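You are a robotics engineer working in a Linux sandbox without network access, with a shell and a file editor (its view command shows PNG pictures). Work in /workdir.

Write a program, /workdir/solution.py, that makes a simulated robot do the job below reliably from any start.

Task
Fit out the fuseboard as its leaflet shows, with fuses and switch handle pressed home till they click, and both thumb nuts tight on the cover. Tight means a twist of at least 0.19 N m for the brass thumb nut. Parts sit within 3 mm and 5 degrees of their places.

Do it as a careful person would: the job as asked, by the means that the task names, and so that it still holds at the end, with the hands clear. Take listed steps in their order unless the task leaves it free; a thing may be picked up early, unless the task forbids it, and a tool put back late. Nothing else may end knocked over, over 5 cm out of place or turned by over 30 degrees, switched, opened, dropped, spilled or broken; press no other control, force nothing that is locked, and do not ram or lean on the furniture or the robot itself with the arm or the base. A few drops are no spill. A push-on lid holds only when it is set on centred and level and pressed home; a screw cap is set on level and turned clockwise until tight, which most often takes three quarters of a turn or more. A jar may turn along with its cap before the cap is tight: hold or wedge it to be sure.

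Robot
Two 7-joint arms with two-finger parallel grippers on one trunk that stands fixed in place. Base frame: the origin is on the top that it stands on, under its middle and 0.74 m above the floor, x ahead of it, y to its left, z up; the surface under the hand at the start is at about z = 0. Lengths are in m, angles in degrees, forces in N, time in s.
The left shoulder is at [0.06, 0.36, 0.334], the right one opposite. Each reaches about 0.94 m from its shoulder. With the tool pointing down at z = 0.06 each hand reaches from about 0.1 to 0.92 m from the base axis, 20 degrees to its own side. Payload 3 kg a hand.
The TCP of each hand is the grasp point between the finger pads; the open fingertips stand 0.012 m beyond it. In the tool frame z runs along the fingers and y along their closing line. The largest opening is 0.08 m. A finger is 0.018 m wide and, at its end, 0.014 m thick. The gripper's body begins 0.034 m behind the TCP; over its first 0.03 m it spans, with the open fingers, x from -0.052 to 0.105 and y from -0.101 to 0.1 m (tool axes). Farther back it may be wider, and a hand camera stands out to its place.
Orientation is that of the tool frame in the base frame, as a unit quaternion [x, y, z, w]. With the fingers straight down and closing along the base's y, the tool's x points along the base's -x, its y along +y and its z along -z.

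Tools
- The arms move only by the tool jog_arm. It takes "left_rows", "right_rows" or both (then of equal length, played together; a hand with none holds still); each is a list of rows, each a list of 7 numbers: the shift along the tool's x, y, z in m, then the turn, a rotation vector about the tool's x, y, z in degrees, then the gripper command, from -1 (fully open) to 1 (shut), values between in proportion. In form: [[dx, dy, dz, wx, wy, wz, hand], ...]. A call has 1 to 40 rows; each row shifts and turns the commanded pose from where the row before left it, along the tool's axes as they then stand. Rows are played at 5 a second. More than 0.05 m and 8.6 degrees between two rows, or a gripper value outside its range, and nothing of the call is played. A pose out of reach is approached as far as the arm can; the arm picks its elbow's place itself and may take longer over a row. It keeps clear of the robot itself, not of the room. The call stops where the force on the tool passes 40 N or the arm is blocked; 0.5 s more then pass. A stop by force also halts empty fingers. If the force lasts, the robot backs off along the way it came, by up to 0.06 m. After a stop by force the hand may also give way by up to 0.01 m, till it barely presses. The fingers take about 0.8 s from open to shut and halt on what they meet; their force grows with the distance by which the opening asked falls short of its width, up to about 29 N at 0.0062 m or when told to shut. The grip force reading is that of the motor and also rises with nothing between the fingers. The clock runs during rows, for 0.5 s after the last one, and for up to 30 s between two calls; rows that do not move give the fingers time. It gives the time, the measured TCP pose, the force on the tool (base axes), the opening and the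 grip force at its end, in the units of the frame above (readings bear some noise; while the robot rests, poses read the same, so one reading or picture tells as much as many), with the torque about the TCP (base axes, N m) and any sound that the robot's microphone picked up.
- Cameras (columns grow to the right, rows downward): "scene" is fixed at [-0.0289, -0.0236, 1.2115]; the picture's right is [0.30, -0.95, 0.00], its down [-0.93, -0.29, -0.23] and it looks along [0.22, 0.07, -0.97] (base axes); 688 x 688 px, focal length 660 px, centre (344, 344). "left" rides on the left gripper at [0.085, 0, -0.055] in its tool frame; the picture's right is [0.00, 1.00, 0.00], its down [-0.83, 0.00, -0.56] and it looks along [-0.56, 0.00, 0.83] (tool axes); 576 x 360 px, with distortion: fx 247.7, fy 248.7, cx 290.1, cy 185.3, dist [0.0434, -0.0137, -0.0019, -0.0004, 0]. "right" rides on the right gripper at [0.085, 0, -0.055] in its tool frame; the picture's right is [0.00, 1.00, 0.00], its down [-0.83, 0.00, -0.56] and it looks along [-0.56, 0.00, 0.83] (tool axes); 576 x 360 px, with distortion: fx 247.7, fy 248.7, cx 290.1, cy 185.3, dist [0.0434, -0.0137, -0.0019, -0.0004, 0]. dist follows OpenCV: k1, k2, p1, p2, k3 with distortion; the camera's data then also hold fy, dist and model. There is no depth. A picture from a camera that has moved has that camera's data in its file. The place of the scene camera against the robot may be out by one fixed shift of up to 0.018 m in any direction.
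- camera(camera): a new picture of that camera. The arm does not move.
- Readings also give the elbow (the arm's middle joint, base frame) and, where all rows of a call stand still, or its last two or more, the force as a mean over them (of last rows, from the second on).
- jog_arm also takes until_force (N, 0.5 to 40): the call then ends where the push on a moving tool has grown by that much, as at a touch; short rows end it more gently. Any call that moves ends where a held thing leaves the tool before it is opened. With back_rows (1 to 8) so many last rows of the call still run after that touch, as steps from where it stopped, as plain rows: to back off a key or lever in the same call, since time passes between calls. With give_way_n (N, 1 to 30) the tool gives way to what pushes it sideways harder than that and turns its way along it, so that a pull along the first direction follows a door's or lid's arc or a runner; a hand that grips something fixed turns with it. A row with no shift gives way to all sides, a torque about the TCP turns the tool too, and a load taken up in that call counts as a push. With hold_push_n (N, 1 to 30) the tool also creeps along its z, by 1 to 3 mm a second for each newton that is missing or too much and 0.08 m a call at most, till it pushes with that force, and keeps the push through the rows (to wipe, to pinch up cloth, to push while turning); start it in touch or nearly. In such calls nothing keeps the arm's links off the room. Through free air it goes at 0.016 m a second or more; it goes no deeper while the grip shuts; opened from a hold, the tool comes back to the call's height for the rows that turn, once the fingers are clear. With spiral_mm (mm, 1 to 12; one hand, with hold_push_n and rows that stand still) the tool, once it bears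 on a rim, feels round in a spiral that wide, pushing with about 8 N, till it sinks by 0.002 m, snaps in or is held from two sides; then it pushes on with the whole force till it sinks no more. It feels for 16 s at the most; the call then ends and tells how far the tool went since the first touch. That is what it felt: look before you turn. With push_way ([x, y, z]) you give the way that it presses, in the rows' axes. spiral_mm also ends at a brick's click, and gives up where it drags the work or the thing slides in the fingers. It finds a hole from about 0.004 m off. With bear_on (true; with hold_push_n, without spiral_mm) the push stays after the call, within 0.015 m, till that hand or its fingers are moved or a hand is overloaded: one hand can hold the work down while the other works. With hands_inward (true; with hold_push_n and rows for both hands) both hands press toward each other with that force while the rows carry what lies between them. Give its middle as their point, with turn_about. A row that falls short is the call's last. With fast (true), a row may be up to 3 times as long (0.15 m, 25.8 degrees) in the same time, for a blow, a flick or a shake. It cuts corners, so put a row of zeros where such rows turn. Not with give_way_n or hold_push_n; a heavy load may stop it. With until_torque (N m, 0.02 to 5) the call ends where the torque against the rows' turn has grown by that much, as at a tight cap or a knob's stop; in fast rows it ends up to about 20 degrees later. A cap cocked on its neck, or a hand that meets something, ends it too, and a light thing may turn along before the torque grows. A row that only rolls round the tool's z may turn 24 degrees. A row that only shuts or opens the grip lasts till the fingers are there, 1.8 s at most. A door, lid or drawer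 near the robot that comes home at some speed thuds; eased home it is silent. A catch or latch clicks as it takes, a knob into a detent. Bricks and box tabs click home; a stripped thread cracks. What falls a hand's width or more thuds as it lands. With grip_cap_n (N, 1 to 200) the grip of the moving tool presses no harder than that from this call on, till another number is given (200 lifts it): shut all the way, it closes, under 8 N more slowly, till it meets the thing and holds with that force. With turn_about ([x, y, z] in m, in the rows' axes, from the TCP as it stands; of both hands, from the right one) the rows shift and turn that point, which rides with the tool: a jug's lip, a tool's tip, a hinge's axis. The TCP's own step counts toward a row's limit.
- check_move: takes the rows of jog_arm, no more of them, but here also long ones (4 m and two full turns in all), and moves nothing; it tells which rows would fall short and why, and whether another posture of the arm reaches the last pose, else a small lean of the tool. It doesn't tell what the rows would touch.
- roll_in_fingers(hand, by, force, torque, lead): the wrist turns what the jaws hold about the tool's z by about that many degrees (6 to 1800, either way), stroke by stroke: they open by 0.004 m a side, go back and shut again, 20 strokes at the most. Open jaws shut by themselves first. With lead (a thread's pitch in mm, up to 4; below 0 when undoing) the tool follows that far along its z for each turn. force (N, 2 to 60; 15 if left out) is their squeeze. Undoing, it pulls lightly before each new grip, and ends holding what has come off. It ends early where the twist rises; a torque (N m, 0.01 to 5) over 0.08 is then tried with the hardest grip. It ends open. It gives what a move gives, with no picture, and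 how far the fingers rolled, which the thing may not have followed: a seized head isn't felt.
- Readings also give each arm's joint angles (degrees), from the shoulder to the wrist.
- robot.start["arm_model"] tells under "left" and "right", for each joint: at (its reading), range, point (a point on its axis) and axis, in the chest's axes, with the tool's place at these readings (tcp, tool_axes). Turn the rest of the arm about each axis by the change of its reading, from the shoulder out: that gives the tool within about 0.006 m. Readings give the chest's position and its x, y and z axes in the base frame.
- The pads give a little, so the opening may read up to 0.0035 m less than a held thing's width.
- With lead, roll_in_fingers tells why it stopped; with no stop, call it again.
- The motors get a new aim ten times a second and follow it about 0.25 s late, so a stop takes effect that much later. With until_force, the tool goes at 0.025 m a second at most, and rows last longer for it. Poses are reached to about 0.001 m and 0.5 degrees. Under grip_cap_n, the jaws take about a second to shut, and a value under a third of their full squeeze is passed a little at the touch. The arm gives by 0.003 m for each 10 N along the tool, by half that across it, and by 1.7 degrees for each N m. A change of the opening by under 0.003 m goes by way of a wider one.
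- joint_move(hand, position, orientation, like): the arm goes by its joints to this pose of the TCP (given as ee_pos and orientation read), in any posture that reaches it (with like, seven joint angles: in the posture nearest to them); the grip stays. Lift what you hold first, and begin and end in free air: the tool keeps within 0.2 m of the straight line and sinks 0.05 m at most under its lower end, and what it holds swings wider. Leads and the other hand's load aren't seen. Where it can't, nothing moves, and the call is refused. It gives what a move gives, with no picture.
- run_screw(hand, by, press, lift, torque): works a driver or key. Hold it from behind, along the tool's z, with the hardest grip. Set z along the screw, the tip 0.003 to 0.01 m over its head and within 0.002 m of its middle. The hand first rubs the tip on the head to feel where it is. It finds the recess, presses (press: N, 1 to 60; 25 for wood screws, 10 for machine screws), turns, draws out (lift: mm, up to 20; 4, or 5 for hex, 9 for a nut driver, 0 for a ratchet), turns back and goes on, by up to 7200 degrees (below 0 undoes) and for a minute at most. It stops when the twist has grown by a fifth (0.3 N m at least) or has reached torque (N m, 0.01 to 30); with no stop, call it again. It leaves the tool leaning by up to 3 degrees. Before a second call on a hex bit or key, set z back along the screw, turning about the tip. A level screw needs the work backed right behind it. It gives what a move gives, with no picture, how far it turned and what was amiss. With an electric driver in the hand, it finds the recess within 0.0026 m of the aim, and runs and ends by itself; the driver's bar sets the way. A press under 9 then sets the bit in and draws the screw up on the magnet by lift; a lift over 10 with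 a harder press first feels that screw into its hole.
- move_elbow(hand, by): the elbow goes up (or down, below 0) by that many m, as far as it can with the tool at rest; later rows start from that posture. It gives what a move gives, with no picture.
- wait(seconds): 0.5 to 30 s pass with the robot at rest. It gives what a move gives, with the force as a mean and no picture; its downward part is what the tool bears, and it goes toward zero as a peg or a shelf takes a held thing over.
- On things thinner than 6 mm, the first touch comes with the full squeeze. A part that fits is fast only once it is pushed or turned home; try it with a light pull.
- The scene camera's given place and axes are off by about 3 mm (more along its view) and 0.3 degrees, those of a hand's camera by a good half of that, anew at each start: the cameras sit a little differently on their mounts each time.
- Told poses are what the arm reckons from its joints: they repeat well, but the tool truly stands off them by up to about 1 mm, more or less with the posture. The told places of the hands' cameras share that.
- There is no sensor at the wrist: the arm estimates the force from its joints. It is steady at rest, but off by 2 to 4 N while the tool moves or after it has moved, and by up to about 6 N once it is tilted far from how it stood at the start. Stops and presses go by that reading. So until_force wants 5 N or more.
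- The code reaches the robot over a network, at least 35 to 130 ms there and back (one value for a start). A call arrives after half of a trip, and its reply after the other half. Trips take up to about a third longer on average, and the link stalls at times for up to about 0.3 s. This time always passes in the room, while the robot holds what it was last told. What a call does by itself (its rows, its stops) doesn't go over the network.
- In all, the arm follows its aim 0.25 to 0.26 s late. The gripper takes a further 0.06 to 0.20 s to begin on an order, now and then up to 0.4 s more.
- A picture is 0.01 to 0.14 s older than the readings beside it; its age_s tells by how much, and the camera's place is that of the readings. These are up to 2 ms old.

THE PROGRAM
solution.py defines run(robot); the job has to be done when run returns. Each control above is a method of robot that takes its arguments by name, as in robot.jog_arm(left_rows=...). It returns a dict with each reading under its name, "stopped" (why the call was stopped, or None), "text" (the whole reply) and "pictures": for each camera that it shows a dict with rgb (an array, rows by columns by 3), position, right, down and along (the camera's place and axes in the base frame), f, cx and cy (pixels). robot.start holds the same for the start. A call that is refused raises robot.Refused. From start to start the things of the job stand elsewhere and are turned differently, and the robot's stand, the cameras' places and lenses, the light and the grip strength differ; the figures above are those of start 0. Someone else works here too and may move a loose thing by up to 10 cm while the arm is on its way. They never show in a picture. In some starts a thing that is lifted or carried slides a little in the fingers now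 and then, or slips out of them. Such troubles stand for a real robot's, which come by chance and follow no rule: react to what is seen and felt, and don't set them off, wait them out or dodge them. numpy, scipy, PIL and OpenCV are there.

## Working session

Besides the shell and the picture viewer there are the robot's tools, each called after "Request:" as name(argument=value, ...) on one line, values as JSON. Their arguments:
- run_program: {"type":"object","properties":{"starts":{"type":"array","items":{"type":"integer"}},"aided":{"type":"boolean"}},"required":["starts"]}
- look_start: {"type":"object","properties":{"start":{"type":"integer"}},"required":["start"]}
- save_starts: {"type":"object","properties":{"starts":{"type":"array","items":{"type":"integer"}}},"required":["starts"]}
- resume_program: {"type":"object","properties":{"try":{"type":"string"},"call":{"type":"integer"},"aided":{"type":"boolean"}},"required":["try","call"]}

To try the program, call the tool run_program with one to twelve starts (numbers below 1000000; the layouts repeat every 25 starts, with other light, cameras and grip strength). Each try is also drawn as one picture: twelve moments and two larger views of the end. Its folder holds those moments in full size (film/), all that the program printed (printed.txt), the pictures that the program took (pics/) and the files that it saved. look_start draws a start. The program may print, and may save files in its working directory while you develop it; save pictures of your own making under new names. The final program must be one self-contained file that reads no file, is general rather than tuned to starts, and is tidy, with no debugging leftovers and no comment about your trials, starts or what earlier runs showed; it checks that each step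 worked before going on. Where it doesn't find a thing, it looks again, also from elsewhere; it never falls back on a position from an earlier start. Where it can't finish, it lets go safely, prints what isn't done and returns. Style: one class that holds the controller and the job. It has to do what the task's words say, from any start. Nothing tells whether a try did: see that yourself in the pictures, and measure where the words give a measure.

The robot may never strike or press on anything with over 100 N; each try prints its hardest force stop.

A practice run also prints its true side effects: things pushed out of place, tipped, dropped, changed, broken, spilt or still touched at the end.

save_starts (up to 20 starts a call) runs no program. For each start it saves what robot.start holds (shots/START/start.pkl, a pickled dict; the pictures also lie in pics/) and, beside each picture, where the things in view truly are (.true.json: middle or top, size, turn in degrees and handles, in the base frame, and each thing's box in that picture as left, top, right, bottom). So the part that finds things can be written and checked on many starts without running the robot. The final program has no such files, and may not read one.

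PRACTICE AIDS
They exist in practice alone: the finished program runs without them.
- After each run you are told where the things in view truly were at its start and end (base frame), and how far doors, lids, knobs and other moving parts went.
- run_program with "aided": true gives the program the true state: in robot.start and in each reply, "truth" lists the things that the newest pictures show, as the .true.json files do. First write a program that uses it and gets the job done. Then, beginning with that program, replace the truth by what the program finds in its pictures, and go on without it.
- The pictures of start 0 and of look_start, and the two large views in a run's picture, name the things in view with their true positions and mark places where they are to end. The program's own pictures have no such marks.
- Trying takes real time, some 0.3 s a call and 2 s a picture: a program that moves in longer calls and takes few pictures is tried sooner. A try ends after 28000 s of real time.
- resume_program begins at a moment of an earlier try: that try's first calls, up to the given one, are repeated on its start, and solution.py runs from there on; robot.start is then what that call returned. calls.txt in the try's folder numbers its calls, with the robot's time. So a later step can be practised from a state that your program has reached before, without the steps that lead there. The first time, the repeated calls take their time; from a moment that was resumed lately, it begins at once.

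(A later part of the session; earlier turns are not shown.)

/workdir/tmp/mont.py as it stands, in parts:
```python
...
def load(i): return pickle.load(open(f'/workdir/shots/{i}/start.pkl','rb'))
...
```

View /workdir/tmp/m0.png

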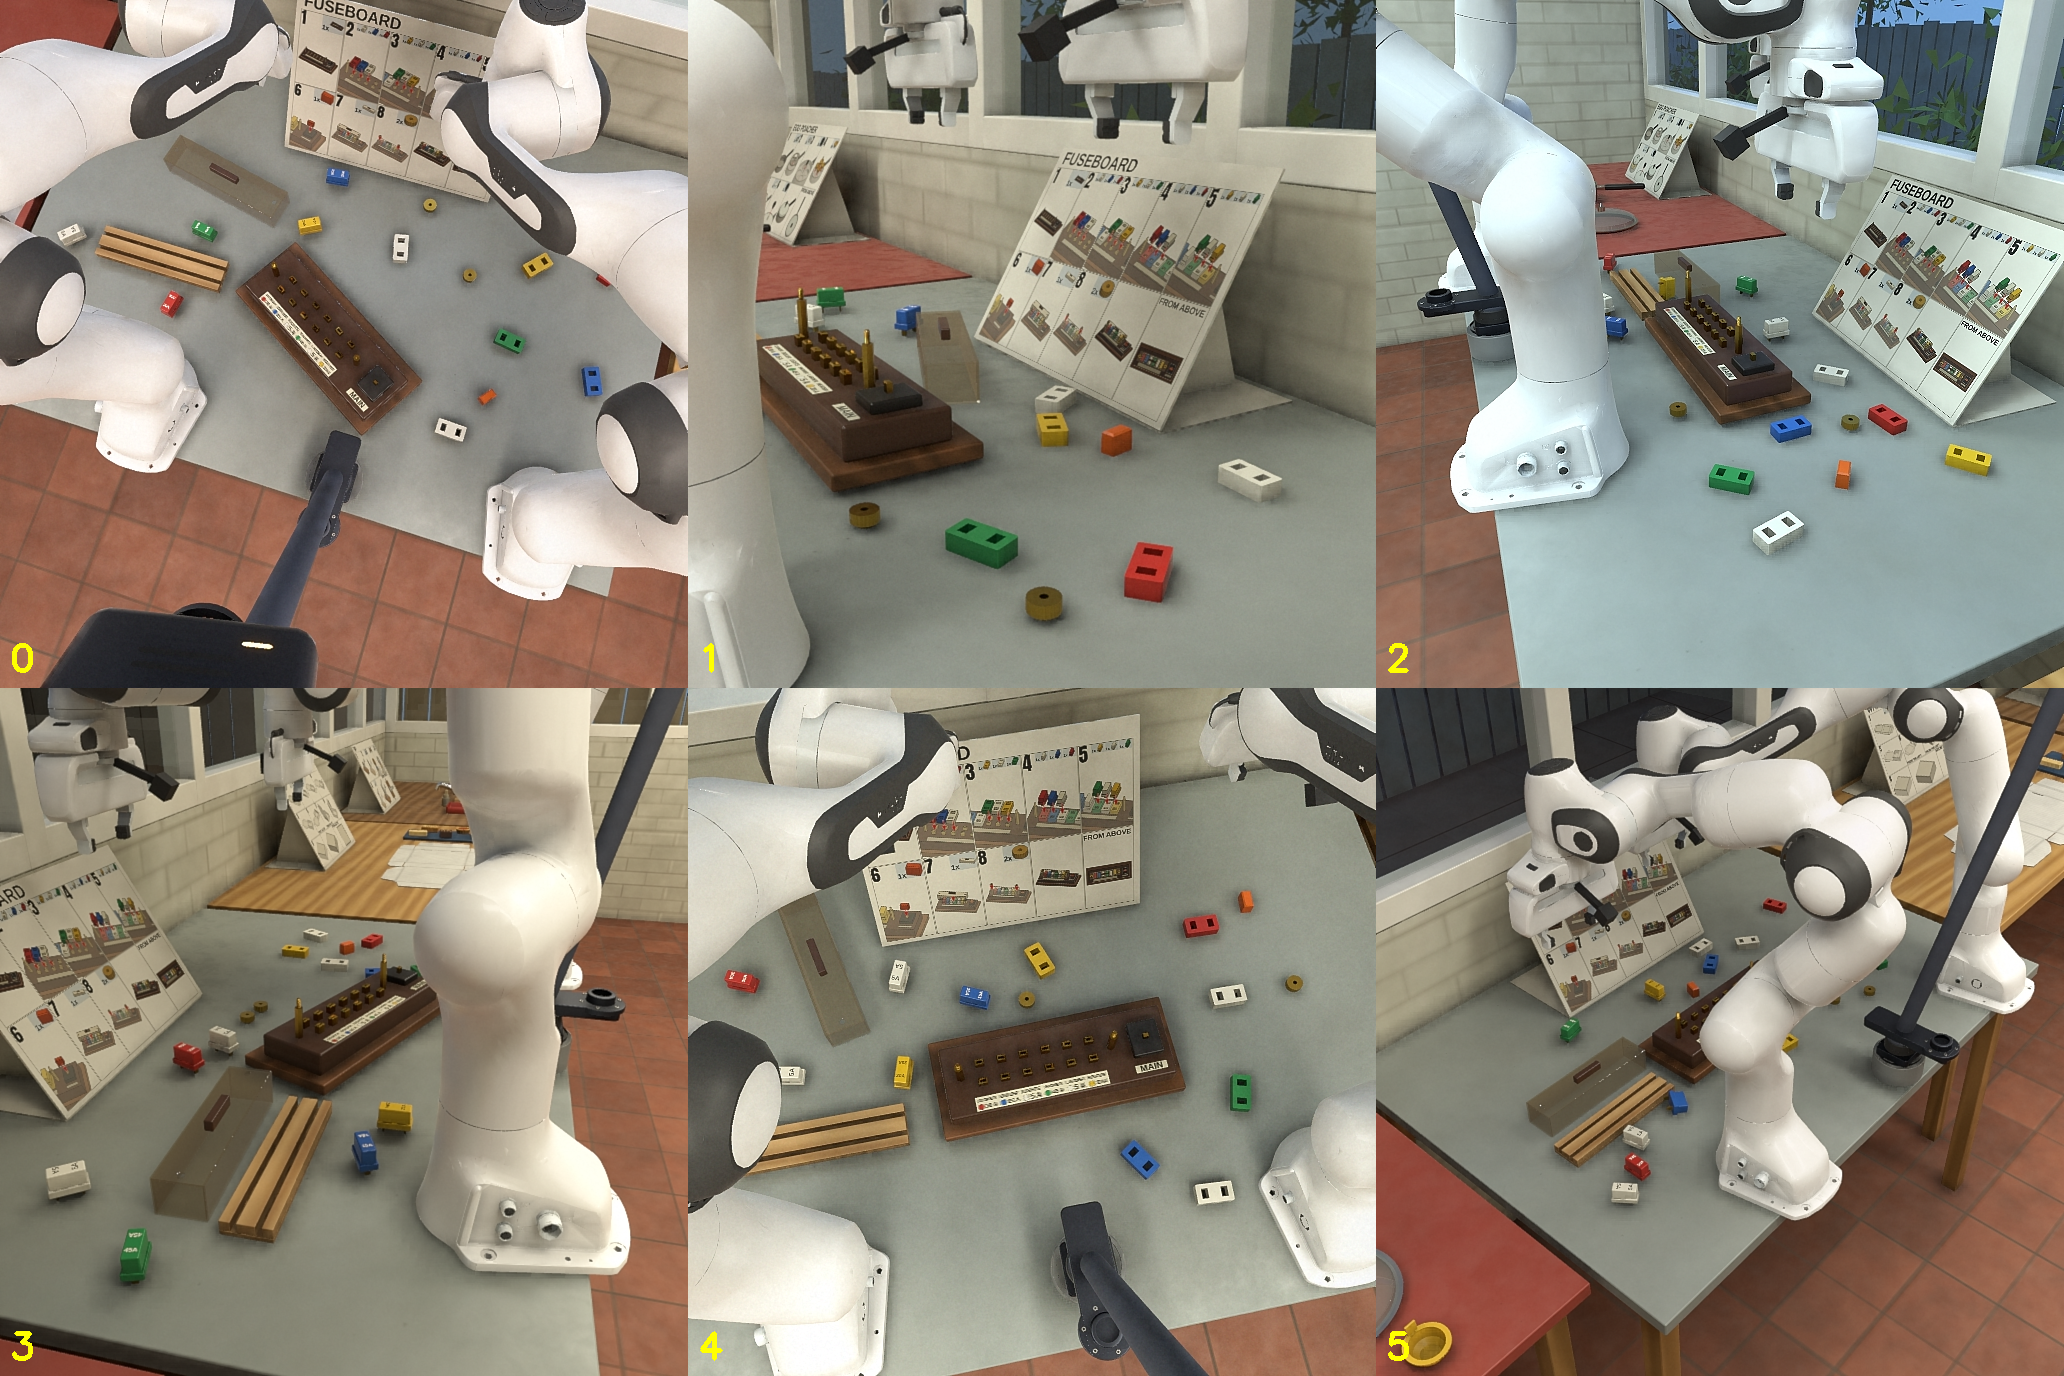

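View /workdir/tmp/m1.png

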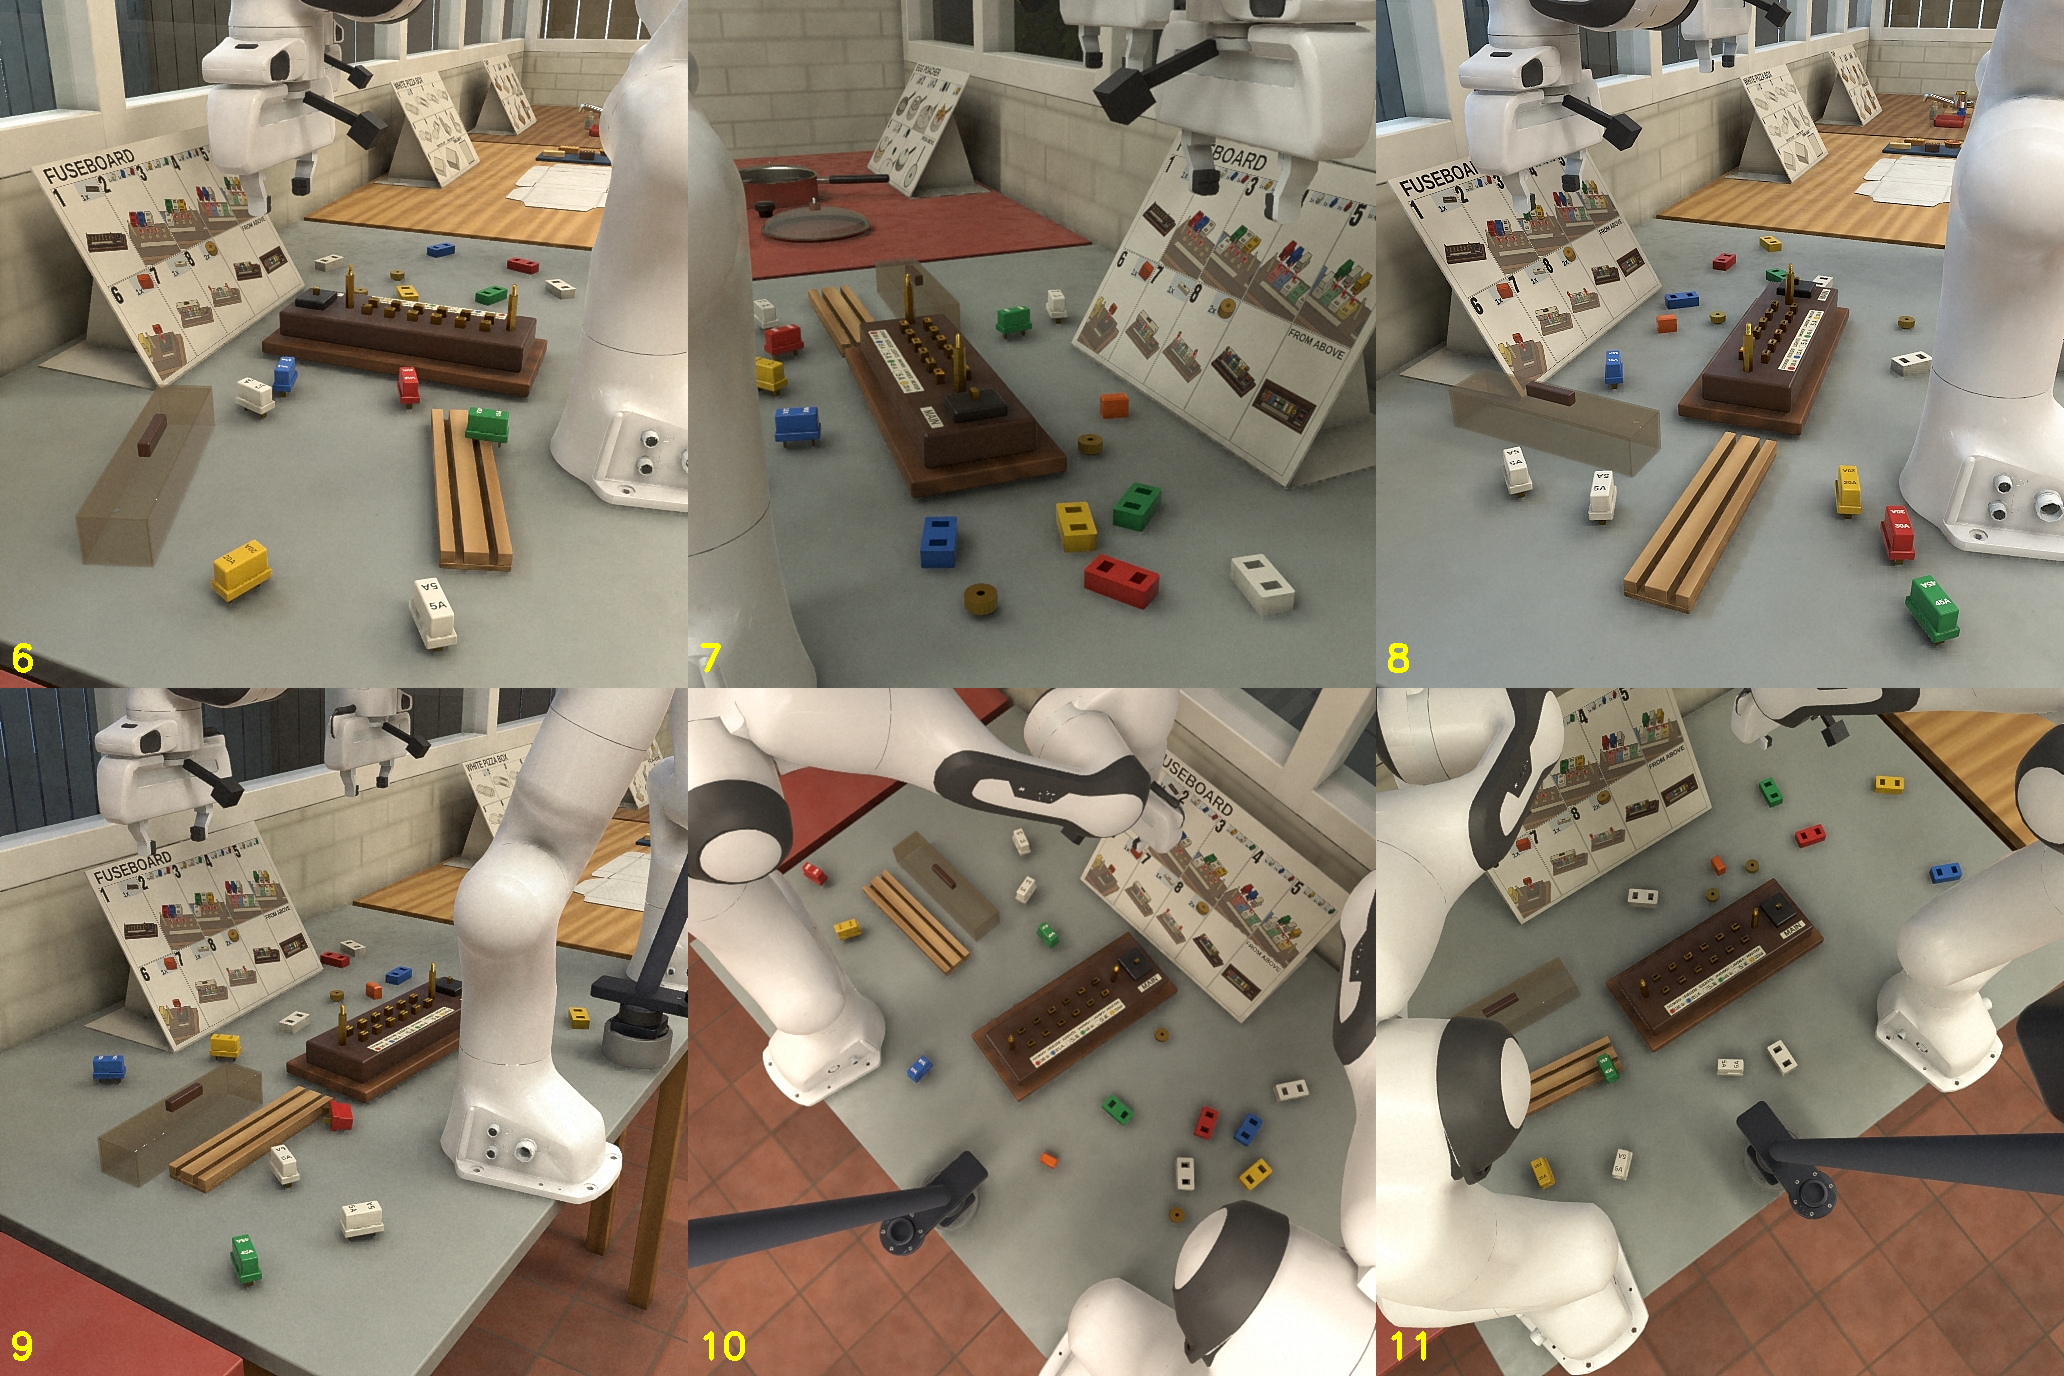

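View /workdir/tmp/m2.png

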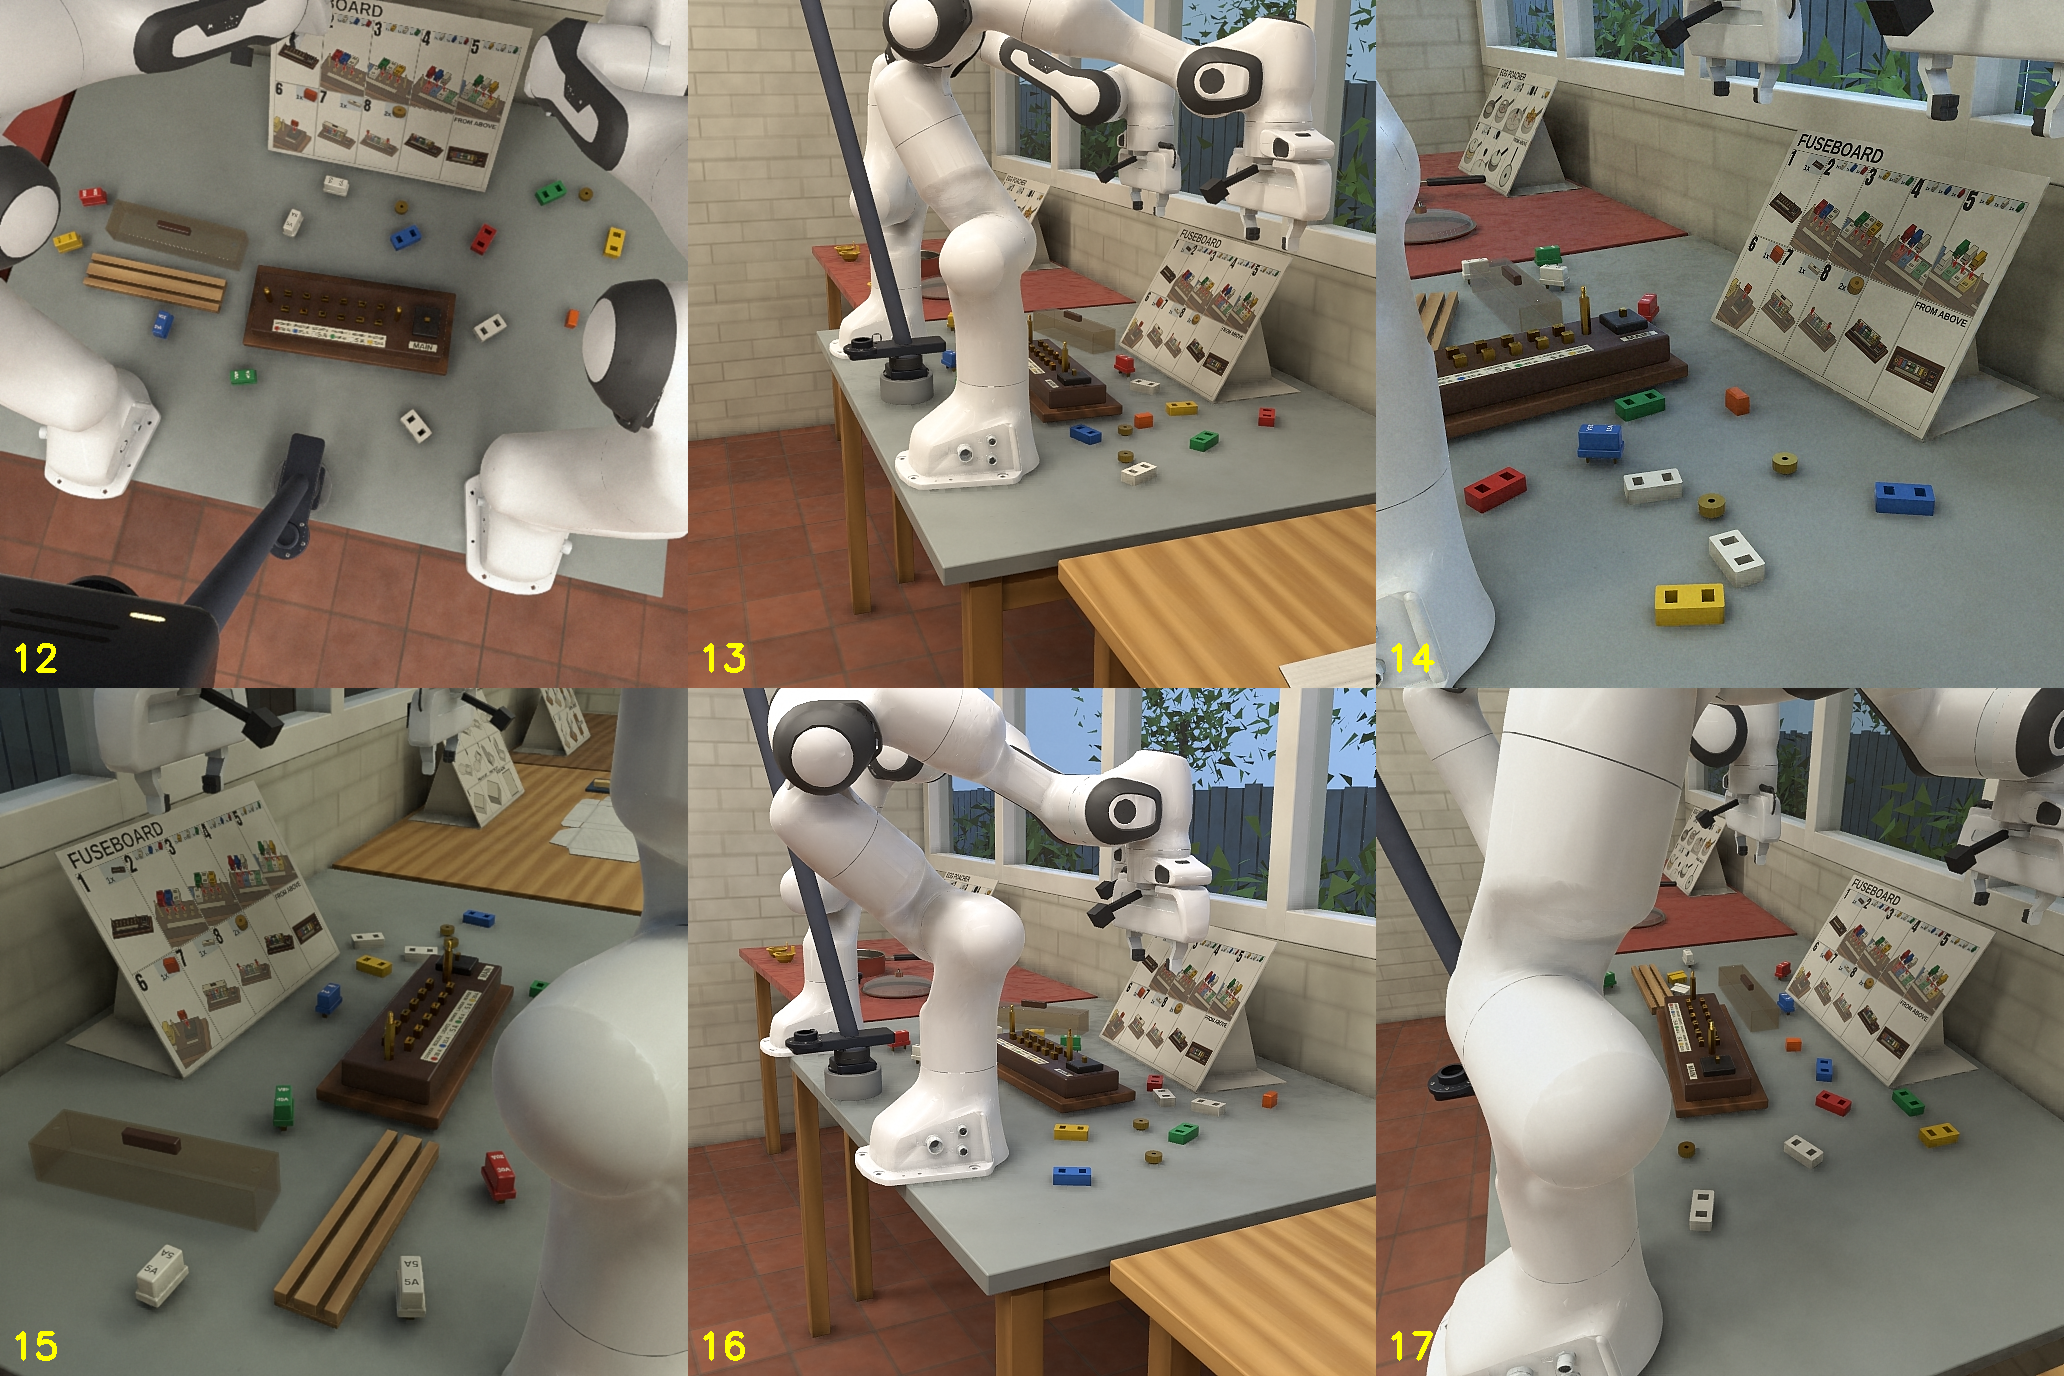

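View /workdir/tmp/m3.png

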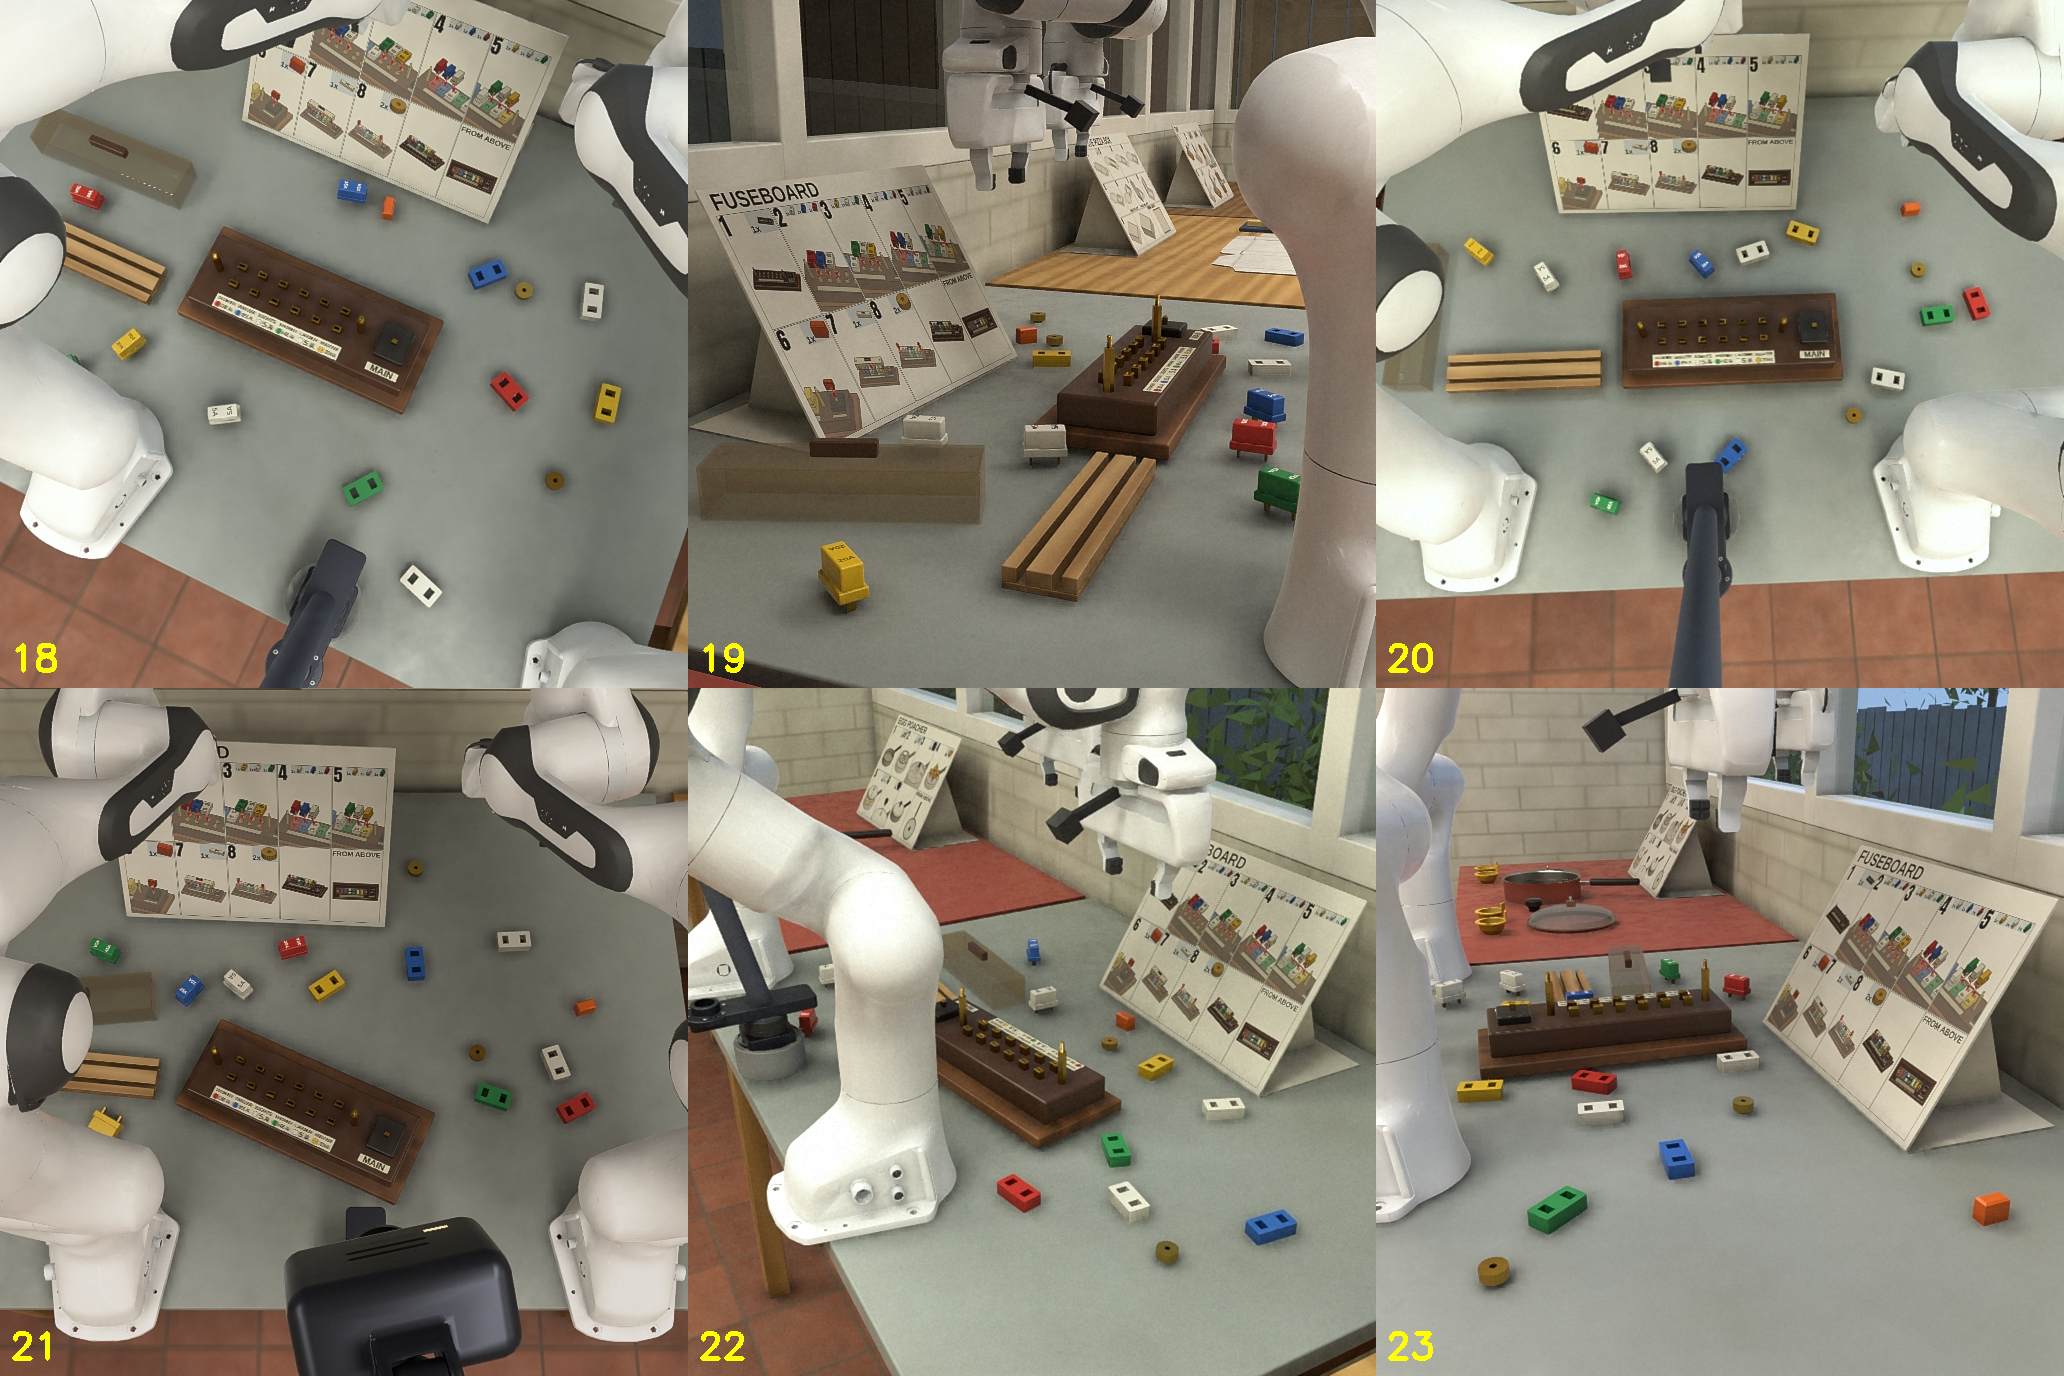

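View /workdir/tmp/m4.png

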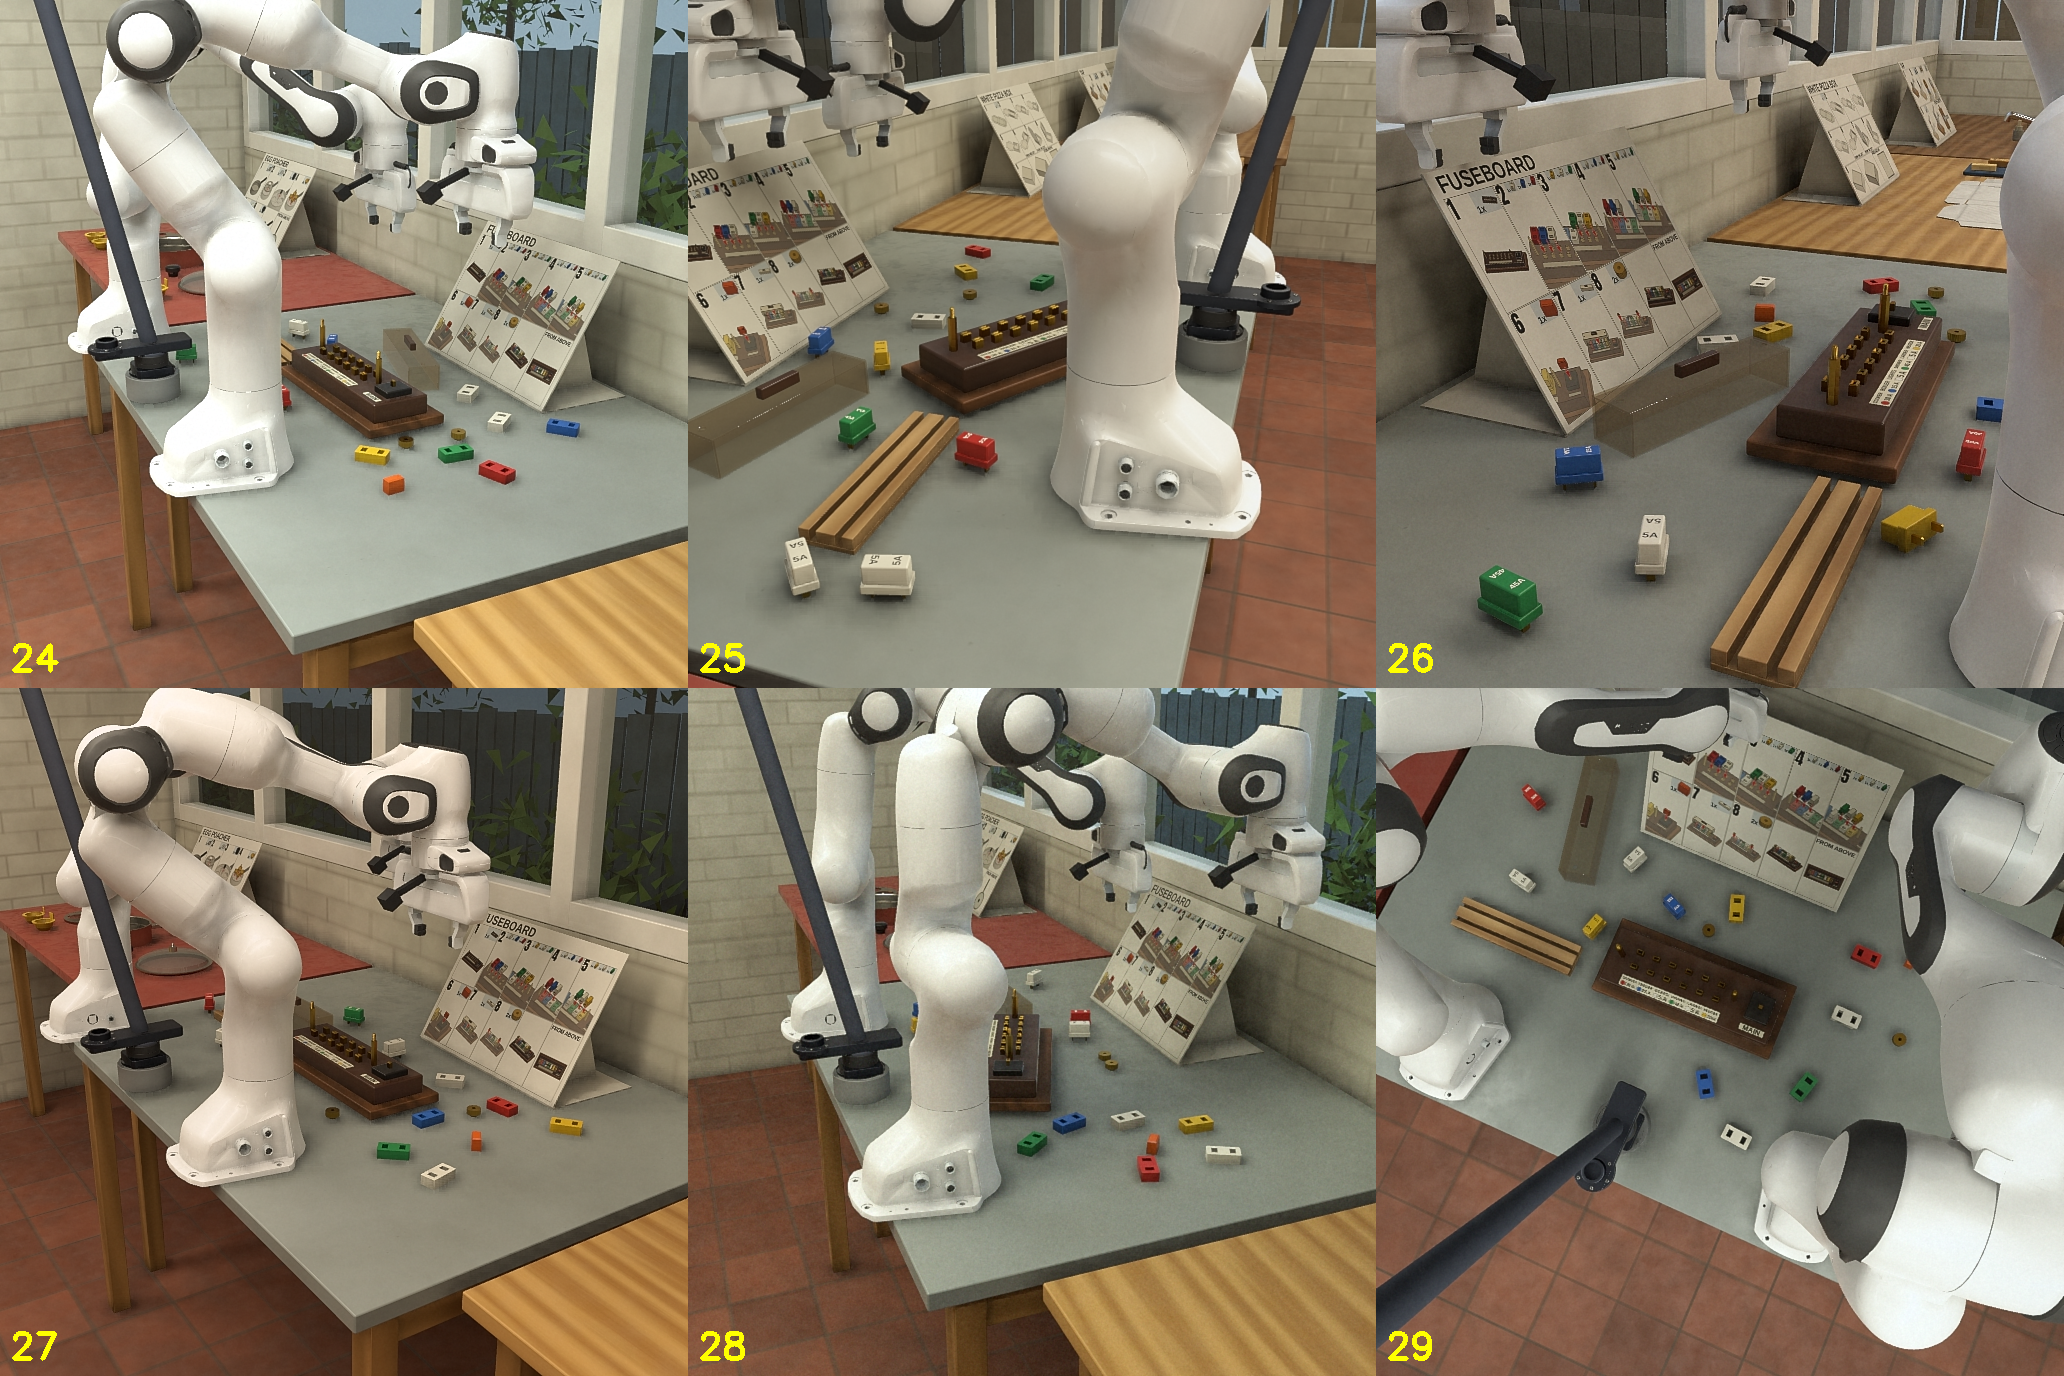

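```bash
cd /workdir; cat > tmp/tr.py <<'E'
import json,pickle,numpy as np
for i in range(30):
    T={}
    for c in ['scene','left','right']:
        for t in json.load(open(f'shots/{i}/pics/000_{c}.true.json'))['things']:
            T[(t['name'],tuple(t['centre']))]=t
    s=pickle.load(open(f'shots/{i}/start.pkl','rb'))
    b=[t for t in T.values() if 'board' in t['name']]
    print(i,len(T),'board',[(t['centre'],t['yaw']) for t in b],'L',s['left_ee_pos'],'R',s['right_ee_pos'], s['arm_model']['left']['point'][0], s['chest position'])
    for t in T.values():
        if t['tilt']!=0 or t['foot_top_z'][0]!=0 or set(t)-{'name','centre','size','yaw','tilt','foot_top_z','box'}: print('    ',t)
E
python3 tmp/tr.py
```

```text
0 16 board [([0.244, 0.091, 0.06], -121.0)] L [0.5222, 0.3254, 0.3333] R [0.5281, -0.0839, 0.3274] [0.06, 0.36, 0.0] [-0.0, -0.0, 0.334]
1 14 board [([0.285, 0.0, 0.06], -90.0), ([0.644, 0.0, 0.133], -90.0)] L [0.4832, 0.1917, 0.3122] R [0.4573, -0.2774, 0.3137] [0.06, 0.36, 0.0] [0.0, -0.0, 0.3339]
2 16 board [([0.335, -0.2, 0.06], -90.0)] L [0.5374, -0.0184, 0.3581] R [0.3416, -0.4366, 0.3332] [0.06, 0.36, 0.0] [0.0, 0.0, 0.3339]
     {'name': 'yellow fuse carrier', 'centre': [0.346, 0.109, 0.022], 'size': [0.023, 0.044, 0.039], 'yaw': 111.0, 'tilt': 95, 'foot_top_z': [-0.001, 0.045]}
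3 16 board [([0.283, -0.01, 0.06], -113.0)] L [0.5967, 0.1268, 0.3315] R [0.4878, -0.3539, 0.3145] [0.06, 0.36, 0.0] [0.0003, -0.0002, 0.334]
4 16 board [([0.288, -0.015, 0.06], -88.0)] L [0.5649, 0.1574, 0.3102] R [0.499, -0.3124, 0.3685] [0.06, 0.36, 0.0] [-0.0001, 0.0001, 0.3341]
5 16 board [([0.34, 0.115, 0.06], -90.0)] L [0.4064, 0.4358, 0.3695] R [0.5573, 0.0525, 0.2993] [0.06, 0.36, 0.0] [-0.0, 0.0001, 0.334]
     {'name': 'blue fuse carrier', 'centre': [0.255, 0.359, 0.011], 'size': [0.023, 0.044, 0.039], 'yaw': -124.0, 'tilt': 97, 'foot_top_z': [-0.002, 0.025]}
6 16 board [([0.353, 0.2, 0.06], 1.0)] L [0.4167, 0.4246, 0.2636] R [0.5935, -0.007, 0.2757] [0.06, 0.36, 0.0] [0.0, 0.0, 0.334]
     {'name': 'green fuse carrier', 'centre': [0.193, 0.405, 0.028], 'size': [0.023, 0.044, 0.039], 'yaw': 97.0, 'tilt': 0, 'foot_top_z': [0.008, 0.047]}
7 16 board [([0.333, 0.011, 0.06], -92.0)] L [0.5555, 0.0658, 0.3605] R [0.4482, -0.3499, 0.302] [0.06, 0.36, 0.0] [0.0, -0.0001, 0.334]
8 16 board [([0.333, 0.148, 0.06], -87.0)] L [0.5328, 0.3526, 0.2704] R [0.5063, -0.0915, 0.3685] [0.06, 0.36, 0.0] [-0.0, -0.0001, 0.3341]
9 16 board [([0.309, 0.183, 0.06], -96.0), ([0.688, 0.189, 0.133], -88.0)] L [0.4765, 0.4734, 0.3621] R [0.4849, 0.0087, 0.3606] [0.06, 0.36, 0.0] [0.0, -0.0, 0.3341]
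     {'name': 'red fuse carrier', 'centre': [0.261, 0.429, 0.011], 'size': [0.023, 0.044, 0.039], 'yaw': -140.0, 'tilt': 97, 'foot_top_z': [-0.002, 0.025]}
10 16 board [([0.385, 0.092, 0.06], -8.0)] L [0.5451, 0.1935, 0.3227] R [0.6103, -0.2442, 0.3674] [0.06, 0.36, 0.0] [-0.0001, -0.0, 0.334]
11 16 board [([0.331, -0.125, 0.06], -91.0), ([0.694, -0.1, 0.133], -90.0)] L [0.5655, 0.061, 0.3681] R [0.4817, -0.3734, 0.2829] [0.06, 0.36, 0.0] [0.0, 0.0001, 0.3341]
     {'name': 'green fuse carrier', 'centre': [0.274, 0.133, 0.028], 'size': [0.023, 0.044, 0.039], 'yaw': 82.0, 'tilt': 0, 'foot_top_z': [0.008, 0.047]}
12 16 board [([0.3, -0.018, 0.06], -87.0)] L [0.6119, 0.1804, 0.3219] R [0.5949, -0.305, 0.2967] [0.06, 0.36, 0.0] [-0.0001, 0.0, 0.3341]
13 15 board [([0.27, -0.059, 0.06], -92.0), ([0.618, -0.029, 0.133], -90.0)] L [0.4843, -0.0235, 0.3402] R [0.3996, -0.5721, 0.3692] [0.06, 0.36, 0.0] [0.0, -0.0, 0.334]
14 16 board [([0.284, -0.011, 0.06], 1.0)] L [0.5808, -0.0169, 0.3339] R [0.477, -0.4969, 0.3651] [0.06, 0.36, 0.0] [0.0002, -0.0, 0.3339]
15 15 board [([0.36, -0.101, 0.06], -88.0), ([0.687, -0.105, 0.133], -92.0)] L [0.5633, 0.0958, 0.3516] R [0.4863, -0.4638, 0.2918] [0.06, 0.36, 0.0] [-0.0001, -0.0, 0.3339]
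16 16 board [([0.34, -0.094, 0.06], -88.0)] L [0.5523, -0.0895, 0.2818] R [0.3313, -0.451, 0.2887] [0.06, 0.36, 0.0] [0.0003, -0.0001, 0.3341]
17 16 board [([0.323, 0.111, 0.06], -97.0)] L [0.476, 0.2978, 0.3317] R [0.677, -0.1503, 0.3324] [0.06, 0.36, 0.0] [-0.0001, 0.0, 0.3341]
     {'name': 'white fuse carrier', 'centre': [0.356, 0.396, 0.011], 'size': [0.023, 0.044, 0.039], 'yaw': -139.0, 'tilt': 97, 'foot_top_z': [-0.002, 0.025]}
     {'name': 'yellow fuse carrier', 'centre': [0.361, 0.476, 0.011], 'size': [0.023, 0.044, 0.039], 'yaw': 103.0, 'tilt': 97, 'foot_top_z': [-0.002, 0.025]}
18 16 board [([0.346, 0.188, 0.06], -90.0)] L [0.5971, 0.2782, 0.3508] R [0.5835, -0.116, 0.3267] [0.06, 0.36, 0.0] [-0.0001, 0.0, 0.3341]
19 16 board [([0.335, -0.1, 0.06], -90.0)] L [0.4841, -0.0346, 0.2721] R [0.5327, -0.4377, 0.2782] [0.06, 0.36, 0.0] [-0.0, -0.0001, 0.334]
20 16 board [([0.285, -0.05, 0.06], -90.0)] L [0.5831, 0.0305, 0.3608] R [0.4535, -0.3291, 0.3325] [0.06, 0.36, 0.0] [-0.0001, 0.0001, 0.3341]
21 16 board [([0.237, 0.087, 0.06], -115.0)] L [0.5846, 0.2898, 0.3188] R [0.5508, -0.2169, 0.3435] [0.06, 0.36, 0.0] [-0.0002, -0.0, 0.3339]
     {'name': 'yellow fuse carrier', 'centre': [0.216, 0.381, 0.011], 'size': [0.023, 0.044, 0.039], 'yaw': -30.0, 'tilt': 97, 'foot_top_z': [-0.002, 0.025]}
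22 16 board [([0.275, -0.203, 0.06], 101.0), ([0.668, -0.214, 0.133], -90.0)] L [0.4844, -0.0301, 0.3697] R [0.3358, -0.4389, 0.3666] [0.06, 0.36, 0.0] [0.0, -0.0, 0.334]
23 16 board [([0.322, -0.082, 0.06], -179.0)] L [0.613, -0.0164, 0.3633] R [0.3736, -0.4405, 0.3578] [0.06, 0.36, 0.0] [-0.0001, 0.0, 0.3342]
     {'name': 'blue fuse carrier', 'centre': [0.295, 0.04, 0.028], 'size': [0.023, 0.044, 0.039], 'yaw': -90.0, 'tilt': 0, 'foot_top_z': [0.008, 0.047]}
24 16 board [([0.335, -0.188, 0.06], -87.0), ([0.698, -0.184, 0.133], -90.0)] L [0.4855, -0.0039, 0.2899] R [0.4036, -0.4746, 0.3636] [0.06, 0.36, 0.0] [0.0, 0.0, 0.3339]
25 16 board [([0.244, 0.091, 0.06], -121.0), ([0.691, 0.084, 0.133], -89.0)] L [0.4939, 0.3359, 0.3391] R [0.5745, -0.0589, 0.2763] [0.06, 0.36, 0.0] [-0.0002, 0.0003, 0.3343]
26 16 board [([0.285, 0.0, 0.06], -90.0)] L [0.6688, 0.1808, 0.288] R [0.5345, -0.2932, 0.2983] [0.06, 0.36, 0.0] [0.0001, 0.0002, 0.334]
     {'name': 'yellow fuse carrier', 'centre': [0.179, 0.257, 0.011], 'size': [0.023, 0.044, 0.039], 'yaw': -25.0, 'tilt': 97, 'foot_top_z': [-0.002, 0.025]}
27 16 board [([0.335, -0.2, 0.06], -90.0), ([0.668, -0.305, 0.133], -93.0)] L [0.5499, -0.1053, 0.3187] R [0.3427, -0.4444, 0.3385] [0.06, 0.36, 0.0] [-0.0001, -0.0003, 0.3339]
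28 16 board [([0.283, -0.01, 0.06], -113.0)] L [0.5709, 0.1301, 0.2751] R [0.6067, -0.3178, 0.3483] [0.06, 0.36, 0.0] [-0.0001, -0.0001, 0.334]
29 16 board [([0.288, -0.015, 0.06], -88.0)] L [0.6244, 0.1107, 0.273] R [0.542, -0.3231, 0.3276] [0.06, 0.36, 0.0] [0.0, -0.0001, 0.3342]
```

Request:
look_start(start=4)

```text
clock: 0.0
left_ee_pos: [0.5649, 0.1574, 0.3102]
left_orientation: [0.0, 1.0, 0.0, 0.001]
left_wrist_force: [0.0, 0.0, 0.0]
left_wrist_torque: [0.0, 0.0, 0.0]
left_width: 0.0799
left_finger_force: 0.1
left_joint angles: [17.5, 0.6, 4.4, 121.2, -0.1, 58.2, 22.0]
left_elbow: [0.1399, 0.328, 0.6489]
right_ee_pos: [0.499, -0.3124, 0.3685]
right_orientation: [0.001, 1.0, 0.0, -0.001]
right_wrist_force: [0.0, 0.0, 0.0]
right_wrist_torque: [0.0, 0.0, 0.0]
right_width: 0.0799
right_finger_force: 0.1
right_joint angles: [1.0, -19.9, 4.7, 134.2, 1.8, 65.7, 4.8]
right_elbow: [0.0291, -0.3541, 0.659]
chest position: [-0.0001, 0.0001, 0.3341]
chest axes: [[1.0, 0.0, 0.0], [0.0, 1.0, 0.0], [0.0, 0.0, 1.0]]
pictures: runs/003_start4/pics/000_scene.png, runs/003_start4/pics/000_right.png, runs/003_start4/pics/000_left.png
```

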